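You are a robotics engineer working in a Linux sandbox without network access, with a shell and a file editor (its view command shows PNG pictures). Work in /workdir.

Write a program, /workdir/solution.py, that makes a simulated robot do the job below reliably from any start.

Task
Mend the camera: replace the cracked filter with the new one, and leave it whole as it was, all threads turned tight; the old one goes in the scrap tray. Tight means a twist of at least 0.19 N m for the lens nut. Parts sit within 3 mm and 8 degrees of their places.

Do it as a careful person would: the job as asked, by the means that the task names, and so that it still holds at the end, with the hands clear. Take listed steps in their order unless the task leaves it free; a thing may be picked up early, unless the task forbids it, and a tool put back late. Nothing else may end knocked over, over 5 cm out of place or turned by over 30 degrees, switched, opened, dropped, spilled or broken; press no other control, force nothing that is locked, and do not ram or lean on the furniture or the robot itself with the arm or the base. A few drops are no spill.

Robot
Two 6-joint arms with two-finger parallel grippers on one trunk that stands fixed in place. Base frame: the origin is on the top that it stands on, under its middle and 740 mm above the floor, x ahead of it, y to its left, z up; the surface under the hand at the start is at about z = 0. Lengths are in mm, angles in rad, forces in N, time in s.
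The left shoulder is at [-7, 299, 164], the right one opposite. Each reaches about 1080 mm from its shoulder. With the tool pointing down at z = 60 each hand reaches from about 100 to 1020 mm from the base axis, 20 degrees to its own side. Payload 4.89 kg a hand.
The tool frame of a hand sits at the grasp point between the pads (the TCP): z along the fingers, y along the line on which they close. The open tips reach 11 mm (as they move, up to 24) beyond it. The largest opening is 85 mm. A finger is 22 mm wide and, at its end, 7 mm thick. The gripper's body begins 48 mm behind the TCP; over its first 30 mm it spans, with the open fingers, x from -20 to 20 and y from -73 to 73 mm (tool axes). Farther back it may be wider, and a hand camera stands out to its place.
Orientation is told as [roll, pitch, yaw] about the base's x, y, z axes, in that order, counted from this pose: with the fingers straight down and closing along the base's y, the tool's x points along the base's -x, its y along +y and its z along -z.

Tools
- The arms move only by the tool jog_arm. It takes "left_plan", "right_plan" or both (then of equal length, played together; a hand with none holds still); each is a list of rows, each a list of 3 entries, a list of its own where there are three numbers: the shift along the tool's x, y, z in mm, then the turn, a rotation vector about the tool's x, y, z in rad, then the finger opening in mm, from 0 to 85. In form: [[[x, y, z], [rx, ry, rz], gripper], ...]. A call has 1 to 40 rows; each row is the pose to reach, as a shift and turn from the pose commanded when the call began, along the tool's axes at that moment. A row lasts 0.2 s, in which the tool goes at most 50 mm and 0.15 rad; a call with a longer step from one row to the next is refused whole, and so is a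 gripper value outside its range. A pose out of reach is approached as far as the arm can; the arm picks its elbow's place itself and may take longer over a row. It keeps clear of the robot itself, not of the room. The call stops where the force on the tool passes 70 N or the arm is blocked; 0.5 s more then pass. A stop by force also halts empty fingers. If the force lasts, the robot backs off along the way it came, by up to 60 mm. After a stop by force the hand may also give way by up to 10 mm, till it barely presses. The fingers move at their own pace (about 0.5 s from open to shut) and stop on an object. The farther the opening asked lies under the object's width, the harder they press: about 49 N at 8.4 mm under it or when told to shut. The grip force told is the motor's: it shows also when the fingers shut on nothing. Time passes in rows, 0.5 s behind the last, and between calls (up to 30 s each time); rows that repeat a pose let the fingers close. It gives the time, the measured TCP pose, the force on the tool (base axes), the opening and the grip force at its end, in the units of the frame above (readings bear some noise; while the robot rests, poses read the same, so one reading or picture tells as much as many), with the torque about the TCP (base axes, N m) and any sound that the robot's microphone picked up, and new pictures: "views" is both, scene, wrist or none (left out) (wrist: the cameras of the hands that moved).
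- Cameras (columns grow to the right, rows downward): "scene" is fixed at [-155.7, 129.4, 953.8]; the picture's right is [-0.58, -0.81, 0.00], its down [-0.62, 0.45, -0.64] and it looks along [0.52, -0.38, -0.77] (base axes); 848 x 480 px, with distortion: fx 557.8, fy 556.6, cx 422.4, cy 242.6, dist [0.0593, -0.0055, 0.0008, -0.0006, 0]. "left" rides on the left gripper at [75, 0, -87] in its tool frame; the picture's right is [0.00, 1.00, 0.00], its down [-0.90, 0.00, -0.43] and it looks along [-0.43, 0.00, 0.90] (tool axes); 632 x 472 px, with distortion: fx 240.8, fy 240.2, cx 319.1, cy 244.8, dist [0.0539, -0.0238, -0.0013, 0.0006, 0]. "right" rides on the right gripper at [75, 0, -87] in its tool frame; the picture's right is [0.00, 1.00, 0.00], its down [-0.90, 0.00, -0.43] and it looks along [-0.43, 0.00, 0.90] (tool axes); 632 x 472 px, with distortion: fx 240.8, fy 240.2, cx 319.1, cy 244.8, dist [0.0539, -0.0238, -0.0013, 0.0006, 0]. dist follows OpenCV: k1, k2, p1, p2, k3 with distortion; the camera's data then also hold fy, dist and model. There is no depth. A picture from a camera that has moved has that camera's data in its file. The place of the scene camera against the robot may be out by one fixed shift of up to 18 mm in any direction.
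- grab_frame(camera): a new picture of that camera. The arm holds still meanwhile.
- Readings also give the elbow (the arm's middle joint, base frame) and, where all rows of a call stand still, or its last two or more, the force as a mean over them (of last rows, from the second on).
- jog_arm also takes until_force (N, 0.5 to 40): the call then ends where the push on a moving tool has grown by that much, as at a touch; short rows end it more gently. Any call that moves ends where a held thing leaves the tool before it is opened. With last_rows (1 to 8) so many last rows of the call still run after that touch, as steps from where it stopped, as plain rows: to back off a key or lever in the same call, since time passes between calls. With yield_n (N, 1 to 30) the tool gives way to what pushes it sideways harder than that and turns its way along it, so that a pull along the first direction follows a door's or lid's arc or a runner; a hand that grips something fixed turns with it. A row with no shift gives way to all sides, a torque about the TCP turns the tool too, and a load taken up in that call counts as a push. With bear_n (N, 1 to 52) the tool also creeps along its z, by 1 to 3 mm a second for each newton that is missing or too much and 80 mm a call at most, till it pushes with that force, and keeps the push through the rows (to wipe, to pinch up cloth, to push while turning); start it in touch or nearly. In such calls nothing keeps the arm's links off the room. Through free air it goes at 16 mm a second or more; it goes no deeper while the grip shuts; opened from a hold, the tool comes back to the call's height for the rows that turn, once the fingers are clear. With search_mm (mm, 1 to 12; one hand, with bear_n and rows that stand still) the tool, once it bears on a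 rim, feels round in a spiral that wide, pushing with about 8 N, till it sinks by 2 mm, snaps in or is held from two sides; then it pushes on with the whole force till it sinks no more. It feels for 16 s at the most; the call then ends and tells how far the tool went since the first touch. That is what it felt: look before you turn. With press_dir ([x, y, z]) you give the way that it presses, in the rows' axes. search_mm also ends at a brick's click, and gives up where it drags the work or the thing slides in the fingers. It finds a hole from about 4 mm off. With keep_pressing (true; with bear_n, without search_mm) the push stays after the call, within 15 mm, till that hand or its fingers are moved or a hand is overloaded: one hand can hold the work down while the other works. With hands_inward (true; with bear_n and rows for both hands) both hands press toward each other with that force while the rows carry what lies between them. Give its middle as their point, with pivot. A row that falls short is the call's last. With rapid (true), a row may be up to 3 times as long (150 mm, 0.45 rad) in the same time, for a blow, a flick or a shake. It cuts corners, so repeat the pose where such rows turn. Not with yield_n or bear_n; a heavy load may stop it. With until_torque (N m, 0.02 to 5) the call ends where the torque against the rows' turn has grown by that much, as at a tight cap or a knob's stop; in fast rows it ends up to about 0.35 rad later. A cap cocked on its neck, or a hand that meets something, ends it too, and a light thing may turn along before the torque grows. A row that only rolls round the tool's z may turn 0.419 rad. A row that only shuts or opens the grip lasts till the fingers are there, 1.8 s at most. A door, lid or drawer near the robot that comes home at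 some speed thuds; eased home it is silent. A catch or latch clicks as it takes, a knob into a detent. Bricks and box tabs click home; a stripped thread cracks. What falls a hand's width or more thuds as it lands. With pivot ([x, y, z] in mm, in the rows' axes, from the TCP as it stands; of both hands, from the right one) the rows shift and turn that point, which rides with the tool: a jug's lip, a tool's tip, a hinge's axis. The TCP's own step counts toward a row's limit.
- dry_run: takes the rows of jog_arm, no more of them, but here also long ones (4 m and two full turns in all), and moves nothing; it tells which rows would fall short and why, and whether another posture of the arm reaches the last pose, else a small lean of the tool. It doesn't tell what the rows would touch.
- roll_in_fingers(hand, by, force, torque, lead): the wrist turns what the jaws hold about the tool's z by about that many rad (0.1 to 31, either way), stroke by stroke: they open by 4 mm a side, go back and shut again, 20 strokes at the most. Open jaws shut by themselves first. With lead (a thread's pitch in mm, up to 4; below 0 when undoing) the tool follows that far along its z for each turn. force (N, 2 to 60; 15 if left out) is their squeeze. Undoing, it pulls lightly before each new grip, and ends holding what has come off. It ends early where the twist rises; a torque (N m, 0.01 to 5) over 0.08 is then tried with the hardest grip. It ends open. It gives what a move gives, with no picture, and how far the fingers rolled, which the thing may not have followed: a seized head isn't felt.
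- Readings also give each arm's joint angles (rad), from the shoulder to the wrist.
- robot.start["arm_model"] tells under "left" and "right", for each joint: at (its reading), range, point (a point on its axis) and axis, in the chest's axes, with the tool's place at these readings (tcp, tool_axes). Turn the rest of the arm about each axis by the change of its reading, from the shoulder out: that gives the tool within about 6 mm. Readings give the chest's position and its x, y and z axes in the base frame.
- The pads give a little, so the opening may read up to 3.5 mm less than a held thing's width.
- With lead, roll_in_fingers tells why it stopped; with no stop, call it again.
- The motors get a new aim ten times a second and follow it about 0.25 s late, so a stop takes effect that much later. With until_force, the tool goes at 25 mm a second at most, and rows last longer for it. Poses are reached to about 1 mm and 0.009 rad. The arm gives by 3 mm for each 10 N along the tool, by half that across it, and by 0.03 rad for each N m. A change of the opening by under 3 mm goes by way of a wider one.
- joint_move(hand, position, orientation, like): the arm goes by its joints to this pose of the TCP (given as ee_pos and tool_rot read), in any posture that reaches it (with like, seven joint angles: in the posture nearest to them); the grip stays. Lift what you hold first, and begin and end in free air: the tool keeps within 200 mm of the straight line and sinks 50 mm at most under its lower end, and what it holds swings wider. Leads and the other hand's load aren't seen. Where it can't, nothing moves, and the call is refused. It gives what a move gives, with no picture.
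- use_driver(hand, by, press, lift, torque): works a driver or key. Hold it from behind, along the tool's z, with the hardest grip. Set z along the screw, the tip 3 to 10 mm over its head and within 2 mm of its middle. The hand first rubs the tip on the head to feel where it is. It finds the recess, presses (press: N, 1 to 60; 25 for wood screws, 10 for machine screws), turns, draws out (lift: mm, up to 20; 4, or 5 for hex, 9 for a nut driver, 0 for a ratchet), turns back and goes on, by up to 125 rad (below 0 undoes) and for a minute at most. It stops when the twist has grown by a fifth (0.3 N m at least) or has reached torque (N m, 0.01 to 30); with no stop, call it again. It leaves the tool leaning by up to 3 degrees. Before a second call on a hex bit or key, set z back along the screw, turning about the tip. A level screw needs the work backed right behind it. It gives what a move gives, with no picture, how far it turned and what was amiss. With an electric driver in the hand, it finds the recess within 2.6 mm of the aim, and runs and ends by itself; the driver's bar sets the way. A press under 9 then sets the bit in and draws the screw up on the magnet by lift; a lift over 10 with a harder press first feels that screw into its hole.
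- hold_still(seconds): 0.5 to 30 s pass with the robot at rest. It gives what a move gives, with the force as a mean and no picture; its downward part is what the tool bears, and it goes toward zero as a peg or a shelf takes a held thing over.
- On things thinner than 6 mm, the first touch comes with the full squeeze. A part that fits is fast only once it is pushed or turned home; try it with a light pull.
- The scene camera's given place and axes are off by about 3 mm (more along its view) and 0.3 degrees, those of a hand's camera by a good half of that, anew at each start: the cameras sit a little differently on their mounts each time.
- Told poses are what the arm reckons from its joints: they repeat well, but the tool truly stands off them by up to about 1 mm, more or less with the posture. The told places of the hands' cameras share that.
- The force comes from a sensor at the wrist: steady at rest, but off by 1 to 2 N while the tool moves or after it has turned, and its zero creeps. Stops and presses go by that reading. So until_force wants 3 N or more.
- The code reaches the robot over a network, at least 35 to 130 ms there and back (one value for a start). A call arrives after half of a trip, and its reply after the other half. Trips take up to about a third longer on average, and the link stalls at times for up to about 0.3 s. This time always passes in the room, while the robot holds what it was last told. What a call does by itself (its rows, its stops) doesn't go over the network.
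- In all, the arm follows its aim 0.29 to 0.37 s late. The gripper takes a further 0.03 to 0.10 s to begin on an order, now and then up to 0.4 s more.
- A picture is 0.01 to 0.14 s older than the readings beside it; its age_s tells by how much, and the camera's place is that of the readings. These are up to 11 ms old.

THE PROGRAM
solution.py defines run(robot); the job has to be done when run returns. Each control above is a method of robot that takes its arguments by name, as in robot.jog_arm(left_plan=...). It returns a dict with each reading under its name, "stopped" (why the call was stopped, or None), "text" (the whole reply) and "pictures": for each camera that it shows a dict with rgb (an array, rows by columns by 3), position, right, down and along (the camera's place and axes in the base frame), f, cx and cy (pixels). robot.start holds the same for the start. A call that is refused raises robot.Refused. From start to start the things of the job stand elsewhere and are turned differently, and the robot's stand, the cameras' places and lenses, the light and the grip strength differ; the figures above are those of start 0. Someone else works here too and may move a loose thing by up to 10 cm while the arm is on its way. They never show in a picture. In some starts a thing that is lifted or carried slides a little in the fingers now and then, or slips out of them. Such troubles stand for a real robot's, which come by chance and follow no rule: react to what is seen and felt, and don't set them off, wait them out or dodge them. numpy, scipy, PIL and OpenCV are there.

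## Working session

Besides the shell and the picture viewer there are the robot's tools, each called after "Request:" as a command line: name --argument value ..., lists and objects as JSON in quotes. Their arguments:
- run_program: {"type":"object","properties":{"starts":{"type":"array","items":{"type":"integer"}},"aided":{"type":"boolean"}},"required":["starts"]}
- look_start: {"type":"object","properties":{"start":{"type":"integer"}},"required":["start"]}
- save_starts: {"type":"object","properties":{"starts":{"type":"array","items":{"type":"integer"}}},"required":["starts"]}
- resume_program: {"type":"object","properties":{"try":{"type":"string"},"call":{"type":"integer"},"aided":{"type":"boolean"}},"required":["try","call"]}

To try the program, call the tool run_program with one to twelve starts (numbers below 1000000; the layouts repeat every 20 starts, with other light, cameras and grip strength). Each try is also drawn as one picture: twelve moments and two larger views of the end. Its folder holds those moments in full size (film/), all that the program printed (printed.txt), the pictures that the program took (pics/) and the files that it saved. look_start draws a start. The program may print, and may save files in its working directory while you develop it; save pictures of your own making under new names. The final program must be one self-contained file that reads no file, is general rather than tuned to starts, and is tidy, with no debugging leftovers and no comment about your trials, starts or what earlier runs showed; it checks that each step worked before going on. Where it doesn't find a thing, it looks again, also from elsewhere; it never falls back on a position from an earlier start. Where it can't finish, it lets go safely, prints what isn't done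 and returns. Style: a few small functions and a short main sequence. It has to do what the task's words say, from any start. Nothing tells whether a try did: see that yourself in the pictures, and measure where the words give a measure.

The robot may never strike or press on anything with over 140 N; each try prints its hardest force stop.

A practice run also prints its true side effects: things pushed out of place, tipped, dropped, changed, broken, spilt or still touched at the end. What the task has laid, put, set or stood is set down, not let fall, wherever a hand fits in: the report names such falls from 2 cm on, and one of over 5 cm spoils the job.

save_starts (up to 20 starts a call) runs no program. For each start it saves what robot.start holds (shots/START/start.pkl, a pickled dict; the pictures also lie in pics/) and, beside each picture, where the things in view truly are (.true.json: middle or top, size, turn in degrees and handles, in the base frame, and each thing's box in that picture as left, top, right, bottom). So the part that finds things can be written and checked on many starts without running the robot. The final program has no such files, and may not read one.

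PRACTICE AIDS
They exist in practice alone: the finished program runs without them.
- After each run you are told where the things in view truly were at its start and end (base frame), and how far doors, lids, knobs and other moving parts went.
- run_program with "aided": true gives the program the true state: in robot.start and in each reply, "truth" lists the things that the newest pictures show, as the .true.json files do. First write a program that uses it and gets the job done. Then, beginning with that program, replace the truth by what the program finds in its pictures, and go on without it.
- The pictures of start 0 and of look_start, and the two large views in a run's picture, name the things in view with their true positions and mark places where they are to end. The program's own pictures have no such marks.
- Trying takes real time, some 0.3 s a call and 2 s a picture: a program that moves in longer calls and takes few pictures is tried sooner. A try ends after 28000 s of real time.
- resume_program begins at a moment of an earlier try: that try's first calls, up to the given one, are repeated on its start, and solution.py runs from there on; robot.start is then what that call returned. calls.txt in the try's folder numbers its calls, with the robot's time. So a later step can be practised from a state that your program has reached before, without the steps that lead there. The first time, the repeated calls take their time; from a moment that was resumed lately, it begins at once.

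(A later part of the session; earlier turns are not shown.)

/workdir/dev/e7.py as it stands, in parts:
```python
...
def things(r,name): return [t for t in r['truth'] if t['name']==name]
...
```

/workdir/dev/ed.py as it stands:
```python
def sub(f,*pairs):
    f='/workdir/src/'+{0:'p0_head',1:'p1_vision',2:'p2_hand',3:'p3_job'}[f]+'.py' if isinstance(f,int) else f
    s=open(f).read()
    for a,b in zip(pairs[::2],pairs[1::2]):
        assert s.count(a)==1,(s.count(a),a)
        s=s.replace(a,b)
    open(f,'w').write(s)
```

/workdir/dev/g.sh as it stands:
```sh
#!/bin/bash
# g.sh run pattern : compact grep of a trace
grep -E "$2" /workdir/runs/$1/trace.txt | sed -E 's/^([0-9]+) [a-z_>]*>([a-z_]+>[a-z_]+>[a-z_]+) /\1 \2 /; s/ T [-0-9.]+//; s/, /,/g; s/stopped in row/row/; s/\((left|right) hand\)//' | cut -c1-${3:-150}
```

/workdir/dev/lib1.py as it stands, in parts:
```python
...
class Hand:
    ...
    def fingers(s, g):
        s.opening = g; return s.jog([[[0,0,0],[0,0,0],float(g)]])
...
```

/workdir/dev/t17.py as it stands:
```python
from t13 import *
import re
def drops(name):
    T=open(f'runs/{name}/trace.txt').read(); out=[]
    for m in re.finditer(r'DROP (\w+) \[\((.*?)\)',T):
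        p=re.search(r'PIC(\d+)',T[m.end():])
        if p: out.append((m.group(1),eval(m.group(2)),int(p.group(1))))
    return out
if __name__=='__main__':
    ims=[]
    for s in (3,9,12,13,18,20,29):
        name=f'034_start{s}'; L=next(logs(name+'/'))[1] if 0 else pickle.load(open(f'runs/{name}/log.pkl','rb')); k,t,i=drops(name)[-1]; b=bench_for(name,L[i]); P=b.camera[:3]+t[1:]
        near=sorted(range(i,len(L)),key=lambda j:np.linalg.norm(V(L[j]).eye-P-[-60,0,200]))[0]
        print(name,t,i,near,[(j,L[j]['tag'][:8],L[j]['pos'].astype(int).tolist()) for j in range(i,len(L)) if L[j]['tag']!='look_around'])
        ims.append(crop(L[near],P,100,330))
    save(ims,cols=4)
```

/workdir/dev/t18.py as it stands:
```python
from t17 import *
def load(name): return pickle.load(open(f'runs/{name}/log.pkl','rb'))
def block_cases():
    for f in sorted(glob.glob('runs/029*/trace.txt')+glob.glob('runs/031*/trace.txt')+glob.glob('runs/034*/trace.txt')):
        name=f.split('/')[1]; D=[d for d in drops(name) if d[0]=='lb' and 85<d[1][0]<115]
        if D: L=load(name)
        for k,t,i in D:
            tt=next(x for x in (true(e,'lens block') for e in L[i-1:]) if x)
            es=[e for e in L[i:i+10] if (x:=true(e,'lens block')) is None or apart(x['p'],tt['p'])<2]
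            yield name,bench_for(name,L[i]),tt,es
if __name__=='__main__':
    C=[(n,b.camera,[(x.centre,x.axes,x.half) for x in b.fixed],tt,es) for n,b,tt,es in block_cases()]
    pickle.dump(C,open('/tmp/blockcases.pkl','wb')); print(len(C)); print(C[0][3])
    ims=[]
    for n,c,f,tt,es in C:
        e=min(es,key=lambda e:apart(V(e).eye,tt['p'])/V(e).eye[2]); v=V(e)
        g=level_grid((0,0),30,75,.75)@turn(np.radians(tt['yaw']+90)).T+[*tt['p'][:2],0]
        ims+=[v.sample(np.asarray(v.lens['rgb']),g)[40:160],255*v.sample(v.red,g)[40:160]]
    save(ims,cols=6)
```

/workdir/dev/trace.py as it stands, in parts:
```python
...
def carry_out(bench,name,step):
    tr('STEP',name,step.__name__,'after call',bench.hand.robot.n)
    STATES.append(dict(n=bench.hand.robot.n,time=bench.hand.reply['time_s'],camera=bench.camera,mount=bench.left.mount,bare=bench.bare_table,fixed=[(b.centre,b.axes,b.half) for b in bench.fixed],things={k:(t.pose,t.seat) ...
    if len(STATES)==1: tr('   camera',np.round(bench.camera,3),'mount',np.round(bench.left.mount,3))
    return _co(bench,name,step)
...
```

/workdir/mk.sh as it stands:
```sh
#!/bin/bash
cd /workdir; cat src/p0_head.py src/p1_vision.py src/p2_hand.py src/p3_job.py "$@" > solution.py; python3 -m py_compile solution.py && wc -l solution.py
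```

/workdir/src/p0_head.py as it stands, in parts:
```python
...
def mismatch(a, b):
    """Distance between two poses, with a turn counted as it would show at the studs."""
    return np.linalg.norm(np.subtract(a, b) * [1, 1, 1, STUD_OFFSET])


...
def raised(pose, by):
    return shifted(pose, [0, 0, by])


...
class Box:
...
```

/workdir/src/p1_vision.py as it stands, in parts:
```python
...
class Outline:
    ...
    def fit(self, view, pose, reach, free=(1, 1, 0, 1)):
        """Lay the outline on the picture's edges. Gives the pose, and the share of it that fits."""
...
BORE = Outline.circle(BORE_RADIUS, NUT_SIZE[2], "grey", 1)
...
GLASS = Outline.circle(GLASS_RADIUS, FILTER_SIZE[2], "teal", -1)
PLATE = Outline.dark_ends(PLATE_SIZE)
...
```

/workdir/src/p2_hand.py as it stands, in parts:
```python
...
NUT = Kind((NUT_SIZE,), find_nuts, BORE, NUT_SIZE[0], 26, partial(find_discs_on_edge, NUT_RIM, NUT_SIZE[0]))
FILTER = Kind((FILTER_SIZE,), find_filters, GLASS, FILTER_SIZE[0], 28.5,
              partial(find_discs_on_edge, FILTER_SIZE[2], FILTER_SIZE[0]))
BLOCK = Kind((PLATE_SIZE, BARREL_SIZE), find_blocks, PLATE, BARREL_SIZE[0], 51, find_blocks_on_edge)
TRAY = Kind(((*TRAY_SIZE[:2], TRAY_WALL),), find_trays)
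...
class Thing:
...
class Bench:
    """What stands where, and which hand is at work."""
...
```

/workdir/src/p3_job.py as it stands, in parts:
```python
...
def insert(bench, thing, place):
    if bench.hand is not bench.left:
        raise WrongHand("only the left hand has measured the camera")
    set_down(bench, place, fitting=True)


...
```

Request:
run_program --starts '[9,18,29,7,16,19]' --aided true

```text
start 9: the program ran to its end; ended at 1865 s after 807 calls; force stops 0; side effects: none; picture: runs/035_start9/film.png
truly, at the start (base frame, mm): new filter middle [395.0, -190.0, 7.0], turned -89.0 degrees; lens block middle [280.0, -15.0, 89.0], turned -90.0 degrees; lens nut middle [280.0, 41.0, 88.0], turned -90.0 degrees; lens nut middle [280.0, -71.0, 88.0], turned -90.0 degrees; scrap tray top [280.0, -335.0, 4.0], turned -90.0 degrees; leaflet middle [562.0, -108.0, 133.0], turned -94.0 degrees; notebook middle [560.0, -485.0, 7.0], turned -83.0 degrees; scrap tray middle [280.0, -335.0, 11.0], turned -90.0 degrees
truly, at the end (base frame, mm): 
The right nut: it slipped out of the fingers.
Turning the nut over.
lb [(102,-186,1,24)]
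The lens block: it lay on its side.
lb [(102,-200,-20,24)]
The lens block: it slipped out of the fingers.
The lens block: it lay on its side.
lb [(0,-201,-9,30)]
The lens block: this hand cannot get at it.
The lens block: this hand cannot get at it.
lb [(102,152,-2,24)]
The lens block: it lay on its side.
cf [(10,17,31,68)]
cf [(135,186,-58,16)]
The cracked filter: it is nowhere to be seen.
cf [(180,15,-10,70)]
The cracked filter: it is nowhere to be seen.
The cracked filter: it does not lie true between the fingers.
cf [(180,0,0,65)]
The cracked filter: it is nowhere to be seen.

start 18: the program ran to its end; ended at 735 s after 246 calls; force stops 0; side effects: none; picture: runs/035_start18/film.png
truly, at the start (base frame, mm): new filter middle [383.0, -97.0, 7.0], turned 91.0 degrees; lens block middle [330.0, 35.0, 89.0], turned -90.0 degrees; lens nut middle [330.0, 91.0, 88.0], turned -90.0 degrees; lens nut middle [330.0, -21.0, 88.0], turned -90.0 degrees; scrap tray top [343.0, -258.0, 4.0], turned 167.0 degrees; leaflet middle [586.0, 65.0, 133.0], turned -94.0 degrees; scrap tray middle [343.0, -258.0, 11.0], turned 167.0 degrees; notebook middle [610.0, -435.0, 7.0], turned -83.0 degrees
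truly, at the end (base frame, mm): new filter middle [383.0, -97.0, 7.0], turned 91.0 degrees; lens block middle [486.0, -264.0, 30.0], turned 62.0 degrees; lens nut middle [222.0, 143.0, 8.0], turned -119.0 degrees; lens nut middle [222.0, -73.0, 8.0], turned -144.0 degrees; cracked filter middle [330.0, 35.0, 65.0], turned -90.0 degrees; scrap tray top [343.0, -258.0, 4.0], turned 167.0 degrees; scrap tray middle [343.0, -258.0, 11.0], turned 167.0 degrees; notebook middle [610.0, -435.0, 7.0], turned -83.0 degrees; leaflet middle [591.0, 65.0, 133.0], turned -93.0 degrees
lb [(102,111,5,24)]
The lens block: it is nowhere to be seen.
The lens block: it is nowhere to be seen.
The lens block: it lay on its side.
too many mishaps with the lens block

start 29: the program ran to its end; ended at 1156 s after 512 calls; force stops 0; side effects: none; picture: runs/035_start29/film.png
truly, at the start (base frame, mm): new filter middle [395.0, -190.0, 7.0], turned -89.0 degrees; lens block middle [280.0, -15.0, 89.0], turned -90.0 degrees; lens nut middle [280.0, 41.0, 88.0], turned -90.0 degrees; lens nut middle [280.0, -71.0, 88.0], turned -90.0 degrees; scrap tray top [280.0, -335.0, 4.0], turned -90.0 degrees; leaflet middle [562.0, -108.0, 133.0], turned -94.0 degrees; notebook middle [560.0, -485.0, 7.0], turned -83.0 degrees; masking tape middle [575.0, -750.0, 13.0], turned -90.0 degrees
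truly, at the end (base frame, mm): new filter middle [395.0, -190.0, 7.0], turned -89.0 degrees; lens block middle [413.0, 69.0, 30.0], turned 89.0 degrees; lens nut middle [172.0, -123.0, 8.0], turned -158.0 degrees; cracked filter middle [280.0, -337.0, 11.0], turned -69.0 degrees; scrap tray top [280.0, -335.0, 4.0], turned -90.0 degrees; scrap tray middle [280.0, -335.0, 11.0], turned -90.0 degrees; leaflet middle [565.0, -109.0, 133.0], turned -94.0 degrees; notebook middle [560.0, -485.0, 7.0], turned -83.0 degrees
lb [(0,-1,1,89)]
lb [(102,-158,-4,24)]
The lens block: it lay on its side.
lb [(102,161,16,24)]
The lens block: it lay on its side.
lb [(0,-2,0,89)]
cf [(0,-185,-19,7)]
cf [(180,115,-5,7)]
The cracked filter: it is nowhere to be seen.
cf [(180,-1,1,65)]
The cracked filter: it is nowhere to be seen.
cf [(180,-1,1,65)]
The cracked filter: it is nowhere to be seen.

start 7: the program ran to its end; ended at 1124 s after 484 calls; force stops 0; side effects: cr cracked was dropped, not set down; picture: runs/035_start7/film.png
truly, at the start (base frame, mm): new filter middle [219.0, 15.0, 7.0], turned 172.0 degrees; lens block middle [330.0, 135.0, 89.0], turned -90.0 degrees; lens nut middle [330.0, 191.0, 88.0], turned -90.0 degrees; lens nut middle [330.0, 79.0, 88.0], turned -90.0 degrees; leaflet middle [588.0, 167.0, 133.0], turned -94.0 degrees; parts bin middle [620.0, 635.0, 63.0], turned -90.0 degrees; notebook middle [610.0, -335.0, 7.0], turned -83.0 degrees; scrap tray middle [310.0, -150.0, 11.0], turned -164.0 degrees
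truly, at the end (base frame, mm): new filter middle [219.0, 15.0, 7.0], turned 172.0 degrees; lens block middle [462.0, -177.0, 30.0], turned -119.0 degrees; lens nut middle [438.0, 255.0, 8.0], turned -95.0 degrees; lens nut middle [414.0, -21.0, 8.0], turned -119.0 degrees; cracked filter middle [85.0, 290.0, 7.0], turned 9.0 degrees; scrap tray top [310.0, -150.0, 4.0], turned -164.0 degrees
lb [(102,128,-15,24)]
The lens block: it lay on its side.
lb [(0,0,0,89)]
lb [(0,-292,14,30)]
The lens block: it is nowhere to be seen.
The lens block: it is nowhere to be seen.
lb [(102,-166,-20,24)]
The lens block: it lay on its side.
cf [(0,-245,155,7)]
The cracked filter: this hand cannot get at it.
The cracked filter: the hand was stopped on its way.
The cracked filter: the hand was stopped on its way.
too many mishaps with the cracked filter

start 16: the program ran to its end; ended at 875 s after 311 calls; force stops 0; side effects: none; picture: runs/035_start16/film.png
truly, at the start (base frame, mm): new filter middle [461.0, -91.0, 7.0], turned 131.0 degrees; lens block middle [330.0, 85.0, 89.0], turned -90.0 degrees; lens nut middle [330.0, 141.0, 88.0], turned -90.0 degrees; lens nut middle [330.0, 29.0, 88.0], turned -90.0 degrees; scrap tray top [305.0, -141.0, 4.0], turned 155.0 degrees; leaflet middle [615.0, 48.0, 133.0], turned -91.0 degrees; scrap tray middle [305.0, -141.0, 11.0], turned 155.0 degrees; notebook middle [610.0, -385.0, 7.0], turned -83.0 degrees
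truly, at the end (base frame, mm): new filter middle [461.0, -91.0, 7.0], turned 131.0 degrees; lens block middle [208.0, 75.0, 30.0], turned 117.0 degrees; lens nut middle [438.0, 205.0, 8.0], turned -96.0 degrees; lens nut middle [222.0, -23.0, 8.0], turned -143.0 degrees; cracked filter middle [330.0, 85.0, 65.0], turned -79.0 degrees; scrap tray top [305.0, -141.0, 4.0], turned 155.0 degrees; scrap tray middle [305.0, -141.0, 11.0], turned 155.0 degrees; leaflet middle [615.0, 48.0, 133.0], turned -91.0 degrees
lb [(102,-222,66,24)]
The lens block: it lay on its side.
lb [(180,-125,-8,30)]
The lens block: it is nowhere to be seen.
The lens block: it is not between the fingers.
The lens block: the hand was stopped on its way.
too many mishaps with the lens block

start 19: the program ran to its end; ended at 713 s after 210 calls; force stops 0; side effects: none; picture: runs/035_start19/film.png
truly, at the start (base frame, mm): new filter middle [230.0, -12.0, 7.0], turned -147.0 degrees; lens block middle [130.0, 35.0, 89.0], turned -90.0 degrees; lens nut middle [130.0, 91.0, 88.0], turned -90.0 degrees; lens nut middle [130.0, -21.0, 88.0], turned -90.0 degrees; scrap tray top [45.0, -236.0, 4.0], turned 93.0 degrees; leaflet middle [395.0, -66.0, 133.0], turned -83.0 degrees; notebook middle [410.0, -435.0, 7.0], turned -83.0 degrees
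truly, at the end (base frame, mm): new filter middle [230.0, -12.0, 7.0], turned -147.0 degrees; lens block middle [49.0, 66.0, 34.0], turned -83.0 degrees; lens nut middle [226.0, 154.0, 8.0], turned -158.0 degrees; lens nut middle [154.0, -133.0, 8.0], turned -30.0 degrees; cracked filter middle [130.0, 35.0, 65.0], turned -91.0 degrees; scrap tray top [45.0, -236.0, 4.0], turned 93.0 degrees; scrap tray middle [45.0, -236.0, 11.0], turned 93.0 degrees; leaflet middle [395.0, -66.0, 133.0], turned -83.0 degrees; notebook middle [410.0, -435.0, 7.0], turned -83.0 degrees; vision chip case middle [15.0, -860.0, 9.0], turned -6.0 degrees; white mailer left inner wall middle [-29.0, -979.0, 2.0], turned to 0.0 degrees (shut 90.0, open 0.0); white mailer left wall top middle [-29.0, -1012.0, 2.0], turned to 0.0 degrees (shut 90.0, open 0.0); white mailer left front ear middle [-118.0, -1054.0, 2.0], turned to -0.0 degrees (shut 90.0, open 0.0); white mailer left outer wall middle [-29.0, -1046.0, 2.0], turned to -0.0 degrees (shut 90.0, open 0.0)
truly, parts that move: white mailer left inner wall turns from 90 (shut) to 0 (open) degrees: 0 at the start, 0 to 0 on the way, 0 at the end; white mailer left outer wall turns from 90 (shut) to 0 (open) degrees: -0 at the start, -0 to -0 on the way, -0 at the end; white mailer left wall top turns from 90 (shut) to 0 (open) degrees: 0 at the start, 0 to 0 on the way, 0 at the end; white mailer left front ear turns from 90 (shut) to 0 (open) degrees: -0 at the start, -0 to -0 on the way, -0 at the end
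lb [(145,-83,32,34)]
The lens block: this hand cannot get at it.
The lens block: this hand cannot get at it.
The lens block: it is nowhere to be seen.
too many mishaps with the lens block
```

```bash
cd /workdir && dev/g.sh 035_start7 "." 175 | grep -v DRY | tail -30 | cut -c1-175; dev/g.sh 035_start16 "row |hold" 175 | tail -5
```

```text
446 _run>change_hands>go r 1051.3 [379.9,-559.6,389.3] [-0.002,-0.501] F [0.7,2.2,0.6] w 46.0 0.0     [-0.8 -0.4  0.   1.8  1.4  1.6 -0.3]
447 _run>change_hands>go r 1054.2 [370.5,-330.8,390.6] [0.0,-0.002] F [0.8,2.2,0.2] w 46.0 0.1     [-0.2 -0.5  0.   1.8  1.3  1.6 -0.2]
448 change_hands>part_hands>go r 1055.3 [370.8,-329.5,390.6] [0.002,-0.002] F [1.1,1.9,0.5] w 46.0 0.1     [-0.1 -0.5  0.   1.8  1.3  1.6 -0.1]
449 change_hands>part_hands>go l 1056.3 [370.5,329.3,389.6] [0.0,-0.003] F [0.2,-0.1,-0.4] w 48.4 0.0     [-0.1 -0.5  0.   1.8  1.3  1.6 -0.1]
450 change_hands>part_hands>go l 1058.4 [379.1,560.0,389.7] [0.002,0.498] F [-0.1,2.0,0.0] w 48.4 0.0     [-0.8 -0.4  0.   1.8  1.4  1.6 -0.3]
451 change_hands>part_hands>go l 1060.8 [199.1,770.1,379.0] [0.0,1.203] F [0.4,4.6,0.9] w 48.4 0.2     [-1.6 -0.3  0.   1.8  1.4  1.6 -0.4]
452 change_hands>part_hands>go l 1063.0 [-100.3,769.1,380.4] [-0.004,2.004] F [-0.1,6.8,1.5] w 48.4 0.1     [-2.4 -0.3  0.   1.7  1.4  1.6 -0.4]
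453 change_hands>part_hands>go l 1066.3 [-389.0,640.9,378.8] [0.002,2.593] F [0.0,7.8,2.2] w 48.4 0.1     [-3.  -0.   0.   1.5  1.5  1.6 -0.4]
455 look_around>travel>go r 1070.5 [81.9,286.6,390.5] [-0.002,0.527] F [0.3,1.6,-0.4] w 48.0 0.0     
456 travel>creep>go r 1075.2 [86.1,288.5,300.3] [-0.002,0.525] F [-0.3,-0.7,0.4] w 48.0 0.1     
457 look>look>stay r 1076.0 [86.1,288.5,300.4] [-0.002,0.525] F [-0.7,-0.5,0.5] w 48.0 0.1    PIC89 
462 approach>travel>go r 1079.8 [86.0,288.0,300.6] [-0.004,2.094] F [-1.2,-3.0,0.6] w 48.0 0.0     
463 travel>creep>go r 1089.7 [87.2,287.5,73.8] [-0.002,2.093] F [-0.1,1.0,-0.3] w 48.0 0.0     
464 look>look>stay r 1090.5 [87.2,287.4,73.9] [-0.004,2.093] F [-0.4,0.6,-0.1] w 48.0 0.0    PIC90 
465 take>approach>go r 1091.6 [86.9,289.8,70.8] [0.007,2.093] F [0.0,0.5,0.4] w 48.0 0.1     
466 approach>creep>go r 1092.7 [86.9,289.8,69.4] [0.005,2.093] F [0.0,-0.2,0.1] w 48.0 0.0     
467 approach>creep>go r 1093.5 [86.9,289.8,69.5] [0.005,2.093] F [0.0,-0.1,0.0] w 48.0 0.1     
468 approach>creep>go r 1094.4 [86.9,289.8,69.5] [0.005,2.093] F [0.3,-0.2,-0.1] w 48.0 0.1     
469 _run>let_go r 1096.2 [86.4,288.9,250.1] [0.002,2.092] F [0.0,0.1,-0.6] w 48.0 0.0     
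471 look_around>travel>go r 1097.6 [86.6,288.7,299.4] [-0.005,2.093] F [0.8,0.2,-0.6] w 48.0 0.1     
472 look_around>travel>go r 1102.3 [87.2,290.4,300.4] [-0.004,-0.52] F [2.2,3.7,-0.4] w 48.0 0.0     
473 look>look>stay r 1103.1 [87.2,290.4,300.4] [-0.004,-0.52] F [2.5,4.2,-0.4] w 48.0 0.0    PIC91 
477 approach>travel>go r 1108.1 [84.0,287.6,300.2] [-0.003,2.093] F [0.4,-0.5,-0.8] w 48.0 0.0     
478 travel>creep>go r 1118.0 [83.9,287.8,73.5] [-0.003,2.091] F [-0.3,0.7,1.1] w 48.0 0.1     
479 look>look>stay r 1118.8 [83.9,287.8,73.6] [-0.003,2.091] F [-0.1,1.0,1.1] w 48.0 0.1    PIC92 
480 take>approach>go r 1120.0 [86.2,289.7,71.6] [0.005,2.1] F [-0.3,0.3,1.0] w 48.0 0.1     
481 approach>creep>go r 1120.8 [86.1,289.6,70.5] [0.005,2.1] F [0.1,0.2,-0.9] w 48.0 0.1     
482 approach>creep>go r 1121.7 [86.1,289.6,70.6] [0.005,2.1] F [0.1,0.2,-0.2] w 48.0 0.0     
483 approach>creep>go r 1122.5 [86.1,289.6,70.6] [0.005,2.1] F [0.3,0.0,0.2] w 48.0 0.0     
484 _run>let_go r 1124.1 [86.6,288.6,250.1] [0.002,2.1] F [-0.3,-0.4,0.3] w 48.0 0.1     
195 hold>set_fingers>stay l 677.6 [450.2,-226.9,50.9] [0.0,1.008] F [0.1,-0.1,0.3] w 36.0 35.0     
274 approach>creep>go l 802.8 [214.0,86.9,79.2] [-0.002,0.438] F [-0.4,0.4,1.8] w 50.0 0.1   row 10 : the force on the tool changed by as muc  
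275 hold>set_fingers>stay l 803.9 [214.3,86.7,82.4] [0.0,0.438] F [-0.5,1.2,9.0] w 28.3 0.7     
276 hold>set_fingers>stay l 805.5 [214.2,86.7,82.5] [0.0,0.438] F [0.1,0.2,0.3] w 50.0 0.0     
310 approach>creep>go l 872.9 [216.3,85.8,79.3] [0.003,0.476] F [0.3,0.0,1.4] w 50.0 0.6   row 6 : the force on the tool changed by as much  
```

```bash
cd /workdir && ./mk.sh && awk 'length>120{print FILENAME": "FNR": "length}' solution.py; ./mk.sh dev/trace.py
```

```text
1078 solution.py
1127 solution.py
```

Request:
run_program --starts '[419,312]' --aided false

```text
start 419: the program ran to its end; ended at 999 s after 260 calls; force stops 0; side effects: none; picture: runs/036_start419/film.png
truly, at the start (base frame, mm): new filter middle [230.0, -13.0, 7.0], turned -147.0 degrees; lens block middle [130.0, 35.0, 89.0], turned -90.0 degrees; lens nut middle [130.0, 91.0, 88.0], turned -90.0 degrees; lens nut middle [130.0, -21.0, 88.0], turned -90.0 degrees; leaflet middle [395.0, -67.0, 133.0], turned -83.0 degrees; notebook middle [410.0, -435.0, 7.0], turned -83.0 degrees
truly, at the end (base frame, mm): lens block middle [130.0, 35.0, 89.0], turned -90.0 degrees; lens nut middle [130.0, 91.0, 88.0], turned 170.0 degrees; lens nut middle [130.0, -21.0, 88.0], turned -52.0 degrees; cracked filter middle [46.0, -236.0, 11.0], turned -90.0 degrees; scrap tray top [45.0, -236.0, 4.0], turned 92.0 degrees; leaflet middle [395.0, -67.0, 133.0], turned -83.0 degrees; scrap tray middle [45.0, -236.0, 11.0], turned 92.0 degrees; vision chip case middle [15.0, -860.0, 9.0], turned -6.0 degrees; white mailer left inner wall middle [-30.0, -979.0, 2.0], turned to 0.0 degrees (shut 90.0, open 0.0); white mailer left wall top middle [-30.0, -1012.0, 2.0],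 turned to 0.0 degrees (shut 90.0, open 0.0); white mailer left front ear middle [-118.0, -1054.0, 2.0], turned to -0.0 degrees (shut 90.0, open 0.0); white mailer left outer wall middle [-30.0, -1046.0, 2.0], turned to -0.0 degrees (shut 90.0, open 0.0)
truly, parts that move: white mailer left inner wall turns from 90 (shut) to 0 (open) degrees: 0 at the start, 0 to 0 on the way, 0 at the end; white mailer left wall top turns from 90 (shut) to 0 (open) degrees: 0 at the start, 0 to 0 on the way, 0 at the end; white mailer left front ear turns from 90 (shut) to 0 (open) degrees: -0 at the start, -0 to -0 on the way, -0 at the end; white mailer left outer wall turns from 90 (shut) to 0 (open) degrees: -0 at the start, -0 to -0 on the way, -0 at the end
The camera is mended.

start 312: the program ran to its end; ended at 1283 s after 409 calls; force stops 0; side effects: none; picture: runs/036_start312/film.png
truly, at the start (base frame, mm): lens block middle [230.0, -15.0, 89.0], turned -90.0 degrees; lens nut middle [230.0, 41.0, 88.0], turned -90.0 degrees; lens nut middle [230.0, -71.0, 88.0], turned -90.0 degrees; scrap tray top [278.0, -176.0, 4.0], turned -150.0 degrees; leaflet middle [497.0, -109.0, 133.0], turned -85.0 degrees; notebook middle [510.0, -485.0, 7.0], turned -83.0 degrees
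truly, at the end (base frame, mm): lens block middle [230.0, -15.0, 89.0], turned -90.0 degrees; lens nut middle [230.0, 41.0, 88.0], turned -153.0 degrees; lens nut middle [230.0, -71.0, 88.0], turned 162.0 degrees; cracked filter middle [278.0, -176.0, 11.0], turned -90.0 degrees; scrap tray top [278.0, -176.0, 4.0], turned -150.0 degrees; scrap tray middle [278.0, -176.0, 11.0], turned -150.0 degrees; leaflet middle [497.0, -109.0, 133.0], turned -85.0 degrees
The lens block: it has shifted in the fingers.
The lens block: it has shifted in the fingers.
The lens block: it has shifted in the fingers.
The lens block: it does not lie true between the fingers.
The lens block: it has shifted in the fingers.
The camera is mended.
```

```bash
cd /workdir && for r in 036_start312 033_start404 033_start417 032_start29; do echo == $r; sed -n '/STEP lens block put_in_place/,/STEP left nut screw/p' runs/$r/trace.txt | grep -E "hang|fit|note_slide|hold|held thing" | sed -E 's/^([0-9]+) [a-z_>]*>([a-z_]+>[a-z_]+>[a-z_]+>[a-z_]+) /\1 \2 /; s/ F \[.*\] T/ T/; s/, /,/g' | cut -c1-120 | awk '/hold/{print; getline; next} {print}'; done | head -90
```

```text
== 036_start312
169 pick>hold>set_fingers>stay l 575.5 [109.2,117.1,51.2] [0.002,-0.002] T 0.02 w 35.9 38.0     
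   fit pick [109.39 117.25  -0.     0.  ] 1.0
   hang [  0.194   0.155 -51.2     0.003]
175 note_slide>look>look>stay l 584.1 [229.7,-14.7,144.6] [-0.002,-0.002] T 0.01 w 35.9 38.2    PIC39 
   hang [  0.194   0.155 -54.497   0.043]
179 note_slide>look>look>stay l 590.2 [110.1,117.2,88.9] [0.0,0.007] T 0.01 w 35.6 38.3    PIC40 
   hang [  0.194   0.155 -55.101   0.133]
183 let_go>put_aside>set_down>feel_toward l 596.4 [109.7,116.3,55.4] [-0.002,-0.087] T -0.01 w 35.6 37.7   stopped in ro
   fit confirm [109.95 116.19  -0.     0.05] 0.98
199 pick>hold>set_fingers>stay l 627.5 [109.2,116.6,51.4] [0.007,-3.096] T -0.02 w 35.9 38.2     
   fit pick [109.52 116.5   -0.     0.05] 1.0
   hang [ -0.319   0.119 -51.4     3.147]
205 note_slide>look>look>stay l 637.6 [229.8,-14.8,144.7] [0.0,-3.142] T 0.02 w 35.9 38.1    PIC45 
   hang [ -0.319   0.119 -54.03    3.19 ]
209 note_slide>look>look>stay l 650.2 [123.1,116.8,88.0] [0.0,-0.522] T 0.01 w 35.9 38.1    PIC46 
   hang [ -0.319   0.119 -54.038   3.186]
211 let_go>put_aside>set_down>feel_toward l 654.2 [122.4,117.1,54.6] [-0.002,-0.52] T 0.0 w 35.9 37.5   stopped in row 1
   fit confirm [121.79 116.8   -0.     2.67] 1.0
226 pick>hold>set_fingers>stay l 687.5 [121.7,116.9,51.3] [0.004,2.665] T 0.01 w 35.9 38.4     
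   fit pick [121.66 116.58  -0.    -3.62] 1.0
   hang [ -0.111   0.3   -51.3     0.   ]
232 note_slide>look>look>stay l 701.9 [230.2,-14.7,144.9] [0.004,0.0] T 0.01 w 35.9 38.0    PIC51 
   hang [ -0.111   0.3   -54.549  -0.079]
236 note_slide>look>look>stay l 711.7 [338.7,201.0,89.3] [-0.003,0.525] T 0.01 w 35.9 37.1    PIC52 
   hang [ -0.111   0.3   -54.188  -0.073]
240 let_go>put_aside>set_down>feel_toward l 718.0 [338.5,200.5,54.9] [0.003,0.515] T 0.01 w 35.9 37.4   stopped in row 1
   fit confirm [338.22 200.41  -0.     0.44] 1.0
264 pick>hold>set_fingers>stay l 770.3 [429.6,169.3,51.7] [0.003,-2.967] T -0.03 w 35.9 38.3     
   fit pick [430.82 167.13   6.22   0.18] 0.35
269 note_slide>look>look>stay l 788.0 [397.3,188.4,79.7] [0.0,1.044] T 0.01 w 35.9 38.4    PIC59 
   hang [  0.678  -0.401 -52.103   3.145]
272 let_go>put_aside>set_down>feel_toward l 793.2 [397.6,188.3,51.9] [0.001,1.052] T 0.02 w 35.9 38.4   stopped in row 1
   fit confirm [399.78 192.3   -0.     4.2 ] 1.0
285 pick>hold>set_fingers>stay l 816.1 [399.9,192.4,51.3] [0.005,1.061] T 0.01 w 35.9 37.6     
   fit pick [400.05 192.58  -0.     4.2 ] 1.0
   hang [  0.224  -0.042 -51.3     3.138]
291 note_slide>look>look>stay l 832.2 [230.8,-14.8,144.4] [-0.002,-3.141] T 0.03 w 35.9 38.3    PIC64 
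295 note_slide>look>look>stay l 847.0 [373.5,189.1,85.6] [-0.002,1.047] T 0.0 w 35.9 38.8    PIC65 
   hang [  0.224  -0.042 -73.958   3.132]
299 let_go>put_aside>set_down>feel_toward l 853.3 [373.7,189.4,74.2] [0.0,1.056] T 0.0 w 35.9 38.0   stopped in row 11 (
   fit confirm [373.68 189.24  -0.     4.19] 1.0
315 pick>hold>set_fingers>stay l 882.8 [372.9,189.9,50.8] [-0.002,-2.1] T 0.0 w 35.9 38.2     
   fit pick [372.84 189.74   0.    -2.1 ] 1.0
   hang [  0.171   0.029 -50.8     0.004]
321 note_slide>look>look>stay l 894.9 [229.6,-15.0,143.8] [0.002,-0.005] T 0.0 w 35.9 38.2    PIC70 
   hang [  0.171   0.029 -50.972   0.006]
323 put_in_place>insert>set_down>feel_toward l 899.1 [230.3,-15.1,110.0] [-0.002,-0.005] T 0.01 w 35.9 38.2   stopped in
   fit confirm [230.56 -15.44  58.99  -0.  ] 0.94
== 033_start404
192 pick>hold>set_fingers>stay l 640.7 [323.9,-226.0,50.9] [0.002,-0.527] T -0.01 w 35.9 37.4     
   fit pick [ 324.24 -226.21   -0.     -0.52] 1.0
   hang [  0.404  -0.013 -50.9     0.003]
198 note_slide>look>look>stay l 650.2 [179.7,84.7,144.4] [0.0,0.0] T -0.02 w 35.9 37.2    PIC43 
   hang [  0.404  -0.013 -53.864   0.053]
202 note_slide>look>look>stay l 656.9 [299.6,-178.9,88.1] [0.0,0.0] T -0.03 w 35.9 36.9    PIC44 
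   hang [  0.404  -0.013 -53.898   0.054]
206 let_go>put_aside>set_down>feel_toward l 663.5 [299.5,-178.9,54.1] [0.0,0.0] T 0.0 w 35.9 36.6   stopped in row 12 (l
   fit confirm [ 300.32 -179.06   -0.      0.05] 1.0
220 pick>hold>set_fingers>stay l 691.6 [300.2,-178.5,50.6] [-0.001,-3.088] T 0.0 w 35.9 37.8     
   fit pick [ 300.25 -178.41   -0.      0.05] 1.0
   hang [ -0.05   -0.091 -50.6     3.143]
226 note_slide>look>look>stay l 702.6 [179.9,84.7,144.3] [0.002,3.138] T 0.03 w 35.9 36.8    PIC49 
   hang [ -0.05   -0.091 -56.262   3.127]
230 note_slide>look>look>stay l 715.2 [300.3,-178.7,90.2] [0.002,-0.52] T 0.0 w 35.9 36.6    PIC50 
   hang [ -0.05   -0.091 -57.381   3.07 ]
234 let_go>put_aside>set_down>feel_toward l 721.8 [300.1,-179.2,57.2] [-0.005,-0.471] T 0.01 w 35.9 37.1   stopped in ro
   fit confirm [ 300.16 -179.35   -0.      2.6 ] 1.0
248 pick>hold>set_fingers>stay l 754.2 [300.3,-179.5,51.2] [-0.007,2.599] T -0.01 w 35.9 36.9     
   fit pick [ 300.1  -179.59   -0.     -3.69] 1.0
   hang [  0.124   0.183 -51.2    -0.003]
254 note_slide>look>look>stay l 769.1 [179.8,84.8,144.8] [0.002,0.006] T 0.0 w 35.9 37.1    PIC55 
   hang [  0.124   0.183 -51.74   -0.   ]
256 put_in_place>insert>set_down>feel_toward l 773.3 [180.0,84.8,110.6] [0.002,0.006] T 0.0 w 35.9 37.5   stopped in row
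   fit confirm [180.09  84.46  58.96   0.  ] 1.0
== 033_start417
171 pick>hold>set_fingers>stay l 600.1 [298.0,238.7,51.3] [0.0,-1.566] T -0.02 w 35.9 32.4     
   fit pick [297.96 238.39   0.     1.57] 1.0
   hang [  0.31   -0.043 -51.3     3.141]
177 note_slide>look>look>stay l 610.4 [130.4,35.6,144.5] [0.002,3.141] T -0.02 w 35.9 32.3    PIC39 
   hang [  0.31   -0.043 -56.137   3.117]
181 note_slide>look>look>stay l 621.5 [297.5,250.8,90.7] [0.003,1.045] T 0.1 w 35.9 32.9    PIC40 
   hang [  0.31   -0.043 -56.23    3.118]
183 let_go>put_aside>set_down>feel_toward l 625.6 [297.4,251.1,56.1] [-0.003,1.045] T 0.0 w 35.9 32.4   stopped in row 1
   fit confirm [297.9  250.84  -0.     4.16] 1.0
198 pick>hold>set_fingers>stay l 654.8 [298.5,251.1,51.0] [-0.002,1.023] T 0.0 w 35.9 31.7     
   fit pick [298.31 250.93  -0.     4.16] 1.0
   hang [ -0.24    0.072 -51.      3.14 ]
204 note_slide>look>look>stay l 670.1 [130.2,35.4,144.1] [0.005,3.14] T 0.02 w 35.9 32.1    PIC45 
   hang [ -0.24    0.072 -51.465   3.144]
```

```bash
cd /workdir && cat > dev/t20.py <<'EOF'
import re,glob,numpy as np
for f in sorted(glob.glob('runs/0[1-3]*/trace.txt')):
    T=open(f).read().split('\n'); step='';prev=None
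    for i,l in enumerate(T):
        if l.startswith('STEP'): step=l[5:l.index(' after')] if ' after' in l else l
        if l.startswith('   hang'):
            try: h=np.array(l.split('[')[1].split(']')[0].split(),float)
            except: continue
            if len(h)==4 and 'note_slide' in T[i-1] and prev is not None and len(prev)==4 and np.linalg.norm((h-prev)*[1,1,1,56])>1.5:
                nxt=[x for x in T[i+1:i+9] if 'force on the tool' in x or 'held thing' in x]
                z=re.search(r'\[(.*?)\]',nxt[0]).group(1).split(',')[2] if nxt else None
                print(f.split('/')[1],step,'|','let_go' in T[i-1],np.round((h-prev)[2:],2),'hang z',round(h[2],1),'touch',z)
            prev=h
EOF
python3 dev/t20.py | cut -c1-130
```

```text
012_start13 right nut put_aside | False [-1.95  0.  ] hang z -27.8 touch  27.6
012_start19 left nut screw_tight | False [-2.59  0.  ] hang z -29.0 touch  115.0
013_start29 left nut screw_tight | False [-1.56  0.  ] hang z -28.1 touch None
013_start31 lens block put_in_place | False [-3.04  0.  ] hang z -53.5 touch  112.6
013_start42 right nut put_aside | False [2.51 0.  ] hang z -23.5 touch  24.5
017_start5 STEP new filter | False [1.94 0.  ] hang z -27.3 touch  28.7
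017_start5 STEP left nut | False [2.53 0.  ] hang z -23.5 touch  25.8
017_start5 STEP left nut | False [1.54 0.  ] hang z -24.7 touch  41.7
018_start118 right nut put_aside | False [-2.2  0. ] hang z -28.1 touch  27.3
018_start119 left nut put_aside | False [-1.61  0.  ] hang z -27.5 touch  27.1
018_start119 right nut put_aside | False [1.6 0. ] hang z -24.4 touch  25.3
018_start29 cracked filter put_in_tray | False [-4.15  0.  ] hang z -32.9 touch  36.6
022_start9 new filter lay | False [-5.32  0.  ] hang z -34.1 touch  33.9
023_start9 new filter away | False [-3.15  0.  ] hang z -31.8 touch  31.6
026_start3 left nut put_aside | False [1.7 0. ] hang z -24.2 touch  25.5
027_start206 right nut put_aside | False [-1.58  0.  ] hang z -27.5 touch  28.3
027_start206 lens block put_in_place | False [-5.41  0.  ] hang z -56.1 touch  134.4
027_start207 right nut put_aside | False [1.84 0.  ] hang z -24.2 touch  25.2
027_start208 left nut put_aside | False [1.83 0.  ] hang z -24.2 touch  24.9
027_start209 right nut put_aside | False [2.98 0.  ] hang z -23.0 touch  25.2
027_start209 right nut screw_tight | False [-2.32  0.  ] hang z -29.0 touch  115.4
027_start213 cracked filter put_in_tray | False [-1.72  0.  ] hang z -30.4 touch  34.2
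028_start204 new filter put_in_place | False [-5.23  0.  ] hang z -33.9 touch  34.0
028_start314 lens block put_aside | False [-2.63  0.03] hang z -54.1 touch  54.3
028_start317 left nut screw_tight | False [-4.86  0.  ] hang z -31.3 touch  29.6
028_start318 right nut put_aside | False [1.68 0.  ] hang z -24.2 touch  24.9
028_start318 lens block put_aside | False [-2.96 -0.07] hang z -54.4 touch  54.9
029_start0 left nut drop | True [4.58 0.  ] hang z -20.9 touch  24.2
029_start15 right nut put_aside | False [-2.98  0.  ] hang z -29.1 touch  26.7
029_start16 left nut drop | False [3.84 0.  ] hang z -27.8 touch None
029_start16 left nut drop | True [-13.87   0.  ] hang z -39.4 touch None
029_start20 left nut put_aside | False [-3.6  0. ] hang z -30.1 touch  26.6
030_start0 left nut away | False [3.32 0.  ] hang z -23.1 touch  26.0
030_start0 lens block away | True [-1.72  0.  ] hang z -52.1 touch  55.6
030_start20 lens block away | True [-2.89 -0.  ] hang z -53.8 touch  55.4
030_start29 lens block away | True [-5.01  0.04] hang z -56.0 touch  57.5
031_start0 left nut drop | True [2.82 0.  ] hang z -23.0 touch  25.8
031_start0 lens block drop | True [-4.79  0.  ] hang z -55.7 touch  56.2
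031_start13 left nut drop | True [-3.15  0.  ] hang z -28.7 touch  25.6
031_start13 lens block drop | True [-7.35  0.02] hang z -57.6 touch  55.2
031_start13 lens block drop | True [-6.15 -0.  ] hang z -57.0 touch  54.5
031_start16 lens block drop | True [-7.2   0.03] hang z -57.7 touch  58.1
032_start29 left nut away | False [3.14 0.  ] hang z -22.9 touch  24.2
032_start29 cracked filter put_in_tray | False [-3.13  0.  ] hang z -31.5 touch  34.3
032_start29 lens block put_in_place | False [-1.58 -0.01] hang z -52.3 touch  50.7
032_start29 lens block put_in_place | True [1.74 0.02] hang z -50.5 touch  50.7
033_start404 lens block put_in_place | False [-2.96  0.05] hang z -53.9 touch None
033_start404 lens block put_in_place | False [-5.66 -0.02] hang z -56.3 touch None
033_start404 lens block put_in_place | True [-1.12 -0.06] hang z -57.4 touch  57.2
033_start407 lens block put_aside | False [-1.46  0.05] hang z -52.3 touch  52.8
033_start411 right nut put_aside | False [-3.85  0.  ] hang z -29.7 touch  29.7
033_start411 lens block put_aside | False [-14.08   0.  ] hang z -65.3 touch  64.8
033_start413 right nut put_aside | False [2.09 0.  ] hang z -23.9 touch  24.2
033_start417 lens block put_aside | False [-2.79  0.08] hang z -53.7 touch  53.3
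033_start417 lens block put_in_place | False [-4.84 -0.02] hang z -56.1 touch  56.1
034_start0 lens block drop | True [-6.06 -0.01] hang z -57.1 touch  56.9
034_start0 lens block put_aside | True [-5.75 -0.02] hang z -55.9 touch  57.0
034_start12 right nut put_aside | False [-2.54  0.  ] hang z -28.5 touch  29.5
034_start20 lens block drop | True [-6.57  0.  ] hang z -57.3 touch  54.8
034_start29 right nut put_aside | False [1.89 0.  ] hang z -24.0 touch  24.5
034_start3 left nut put_aside | False [1.78 0.  ] hang z -24.2 touch  24.9
035_start16 lens block drop | True [-5.66  0.03] hang z -56.6 touch  55.4
035_start18 lens block drop | True [-1.12 -0.02] hang z -51.9 touch  52.8
035_start29 lens block drop | True [-6.22  0.02] hang z -57.2 touch  55.1
035_start29 lens block drop | True [-7.37 -0.  ] hang z -58.1 touch  56.7
035_start29 lens block put_aside | False [-1.68 -0.06] hang z -52.7 touch  53.1
035_start7 lens block drop | True [-0.59  0.02] hang z -51.6 touch  54.3
035_start7 lens block put_aside | True [-4.85  0.02] hang z -55.4 touch  54.8
035_start9 lens block drop | True [-0.03  0.04] hang z -50.8 touch None
035_start9 lens block drop | True [-0.62  0.03] hang z -50.6 touch  55.4
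035_start9 lens block put_aside | True [-3.89  0.04] hang z -54.4 touch  54.5
035_start9 lens block put_aside | False [-2.2e+01 -1.0e-02] hang z -73.3 touch  73.6
035_start9 cracked filter drop | True [2.11 0.  ] hang z -26.7 touch  23.9
036_start312 lens block put_aside | False [-14.39  -0.  ] hang z -65.3 touch  64.9
036_start312 lens block put_in_place | False [-3.3   0.04] hang z -54.5 touch None
036_start312 lens block put_in_place | True [-0.6   0.09] hang z -55.1 touch  55.4
036_start312 lens block put_in_place | False [-2.63  0.04] hang z -54.0 touch  54.6
036_start312 lens block put_in_place | False [-3.25 -0.08] hang z -54.5 touch None
036_start312 lens block put_in_place | True [-6.63 -0.  ] hang z -52.1 touch  51.9
036_start312 lens block put_in_place | True [-2.266e+01 -1.000e-02] hang z -74.0 touch  74.2
036_start419 right nut put_aside | False [2.42 0.  ] hang z -23.6 touch  24.4
```

```bash
cd /workdir && python3 - <<'EOF'
import sys; sys.path.insert(0,'dev')
from ed import sub
sub(2,'''        """See how far the load has slid down in the fingers. Tells whether it hangs as before."""
''','''        """See how far the load has slid and turned in the fingers. Tells whether it could be made out."""
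''','for drop in range(0, 16, 3)]','for drop in range(0, 25, 3)]','        return share > 0.45 and mismatch(pose, before) < 1.5\n','        return share > 0.45\n')
sub(3,'it has shifted in the fingers','it hangs askew in the fingers')
EOF
ls dev; cat dev/resume*.py 2>/dev/null | head -30; sed -n 100,104p runs/033_start419/calls.txt | cut -c1-120
cat > /tmp/a.py <<'EOF'
import sys; sys.path.insert(0,'dev')
from t18 import *
n=0
for f in sorted(glob.glob('runs/02[78]*/log.pkl')+glob.glob('runs/03[36]*/log.pkl')):
    name=f.split('/')[1]
    for i,e in enumerate(load(name)):
        if e['tag']=='note_slide' and e['load']:
            k=e['load'][0]; o=BORE if 'nut' in k else PLATE if 'block' in k else GLASS; v=V(e); p=e['things'][k]; n+=1
            F=[o.fit(v,raised(p,-d),1.5,free=(0,0,1,1)) for d in range(0,25,3)]
            a=max(F[:6],key=lambda f:f[1]); b=max(F,key=lambda f:f[1])
            if abs(a[0][2]-b[0][2])>.5 or b[1]<.6: print(name,i,k,(a[0]-p)[2:],round(a[1],2),(b[0]-p)[2:],round(b[1],2))
print(n)
EOF
python3 /tmp/a.py
```

```text
F.npy
drops.py
drops2.py
drops3.py
e1.py
e2.py
e3.py
e4.py
e5.py
e6.py
e7.py
e8.py
e9.py
ed.py
flip.py
g.sh
lib0.py
lib1.py
mont.py
mounts.pkl
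moves.py
s1.py
side.py
side2.py
side3.py
story.py
t1.py
t10.py
t11.py
t12.py
t13.py
t14.py
t15.py
t16.py
t17.py
t18.py
t19.py
t2.py
t20.py
t3.py
t4.py
t5.py
t6.py
t7.py
t8.py
t9.py
tr.sh
trace.py
v.py
x1.py
100 498.9 s jog_arm
101 501.3 s jog_arm
102 502.6 s jog_arm
103 502.8 s dry_run
104 504.1 s jog_arm
027_start207 23 lens block [-0.44  0.05] 0.48 [-0.44  0.05] 0.48
036_start312 59 lens block [-6.63 -0.  ] 0.54 [-6.63 -0.  ] 0.54
036_start312 64 lens block [-20.19  -0.04] 0.39 [-22.69  -0.01] 0.91
316
```

```bash
cd /workdir && cat > dev/mkresume.py <<'EOF'
import sys,pickle,base64,zlib,glob,numpy as np
name,k=sys.argv[1],int(sys.argv[2])
S=pickle.load(open(f'runs/{name}/states.pkl','rb'))[k]
st=pickle.load(open(glob.glob('shots/*/start.pkl')[0],'rb'))
for p in st['pictures'].values(): p.pop('rgb')
blob=base64.b64encode(zlib.compress(pickle.dumps((S,st))))
open('dev/resume.py','w').write(f'''
import base64,zlib
def _run(robot):
    S,st=pickle.loads(zlib.decompress(base64.b64decode({blob!r})))
    now=robot.start; robot.start=st; bench=Bench(robot); bench.left.reply=bench.right.reply=now
    bench.left.mount=S['mount']; bench.camera=S['camera']; bench.bare_table=S['bare']; bench.fixed=[Box(*x) for x in S['fixed']]
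    for k,(p,s) in S['things'].items(): bench.things[k]=Thing(NUT if 'nut' in k else BLOCK if 'block' in k else TRAY if 'tray' in k else FILTER,p,s,'cracked' in k)
    for st in {sys.argv[3]}: carry_out(bench,*st)
''')
EOF
python3 dev/mkresume.py 033_start419 2 "[('lens block',put_aside),('lens block',put_in_place)]" && ./mk.sh dev/trace.py dev/resume.py
```

```text
1135 solution.py
```

Request:
resume_program --try "033_start419" --call 102

```text
start 419: the program ran to its end; ended at 572 s after 47 calls; force stops 0; side effects: none; picture: runs/037_start419/film.png
truly, at the start (base frame, mm): new filter middle [230.0, -13.0, 7.0], turned -147.0 degrees; lens block middle [130.0, 35.0, 89.0], turned -90.0 degrees; lens nut middle [130.0, 91.0, 88.0], turned -90.0 degrees; lens nut middle [130.0, -21.0, 88.0], turned -90.0 degrees; leaflet middle [395.0, -67.0, 133.0], turned -83.0 degrees; notebook middle [410.0, -435.0, 7.0], turned -83.0 degrees
truly, at the end (base frame, mm): new filter middle [230.0, -13.0, 7.0], turned -147.0 degrees; lens block middle [130.0, 35.0, 89.0], turned -90.0 degrees; lens nut middle [226.0, 155.0, 8.0], turned -168.0 degrees; lens nut middle [167.0, -133.0, 8.0], turned -30.0 degrees; scrap tray top [45.0, -236.0, 4.0], turned 92.0 degrees; leaflet middle [395.0, -67.0, 133.0], turned -83.0 degrees; scrap tray middle [45.0, -236.0, 11.0], turned 92.0 degrees; vision chip case middle [15.0, -860.0, 9.0], turned -6.0 degrees; white mailer left inner wall middle [-30.0, -979.0, 2.0], turned to 0.0 degrees (shut 90.0, open 0.0); white mailer left wall top middle [-30.0, -1012.0, 2.0], turned to 0.0 degrees (shut 90.0, open 0.0); white mailer left front ear middle [-118.0, -1054.0, 2.0], turned to -0.0 degrees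 (shut 90.0, open 0.0); white mailer left outer wall middle [-30.0, -1046.0, 2.0], turned to -0.0 degrees (shut 90.0, open 0.0)
truly, parts that move: white mailer left inner wall turns from 90 (shut) to 0 (open) degrees: 0 at the start, 0 to 0 on the way, 0 at the end; white mailer left wall top turns from 90 (shut) to 0 (open) degrees: 0 at the start, 0 to 0 on the way, 0 at the end; white mailer left front ear turns from 90 (shut) to 0 (open) degrees: -0 at the start, -0 to -0 on the way, -0 at the end; white mailer left outer wall turns from 90 (shut) to 0 (open) degrees: -0 at the start, -0 to -0 on the way, -0 at the end
```

```bash
cd /workdir && ./mk.sh dev/trace.py
```

```text
1127 solution.py
```

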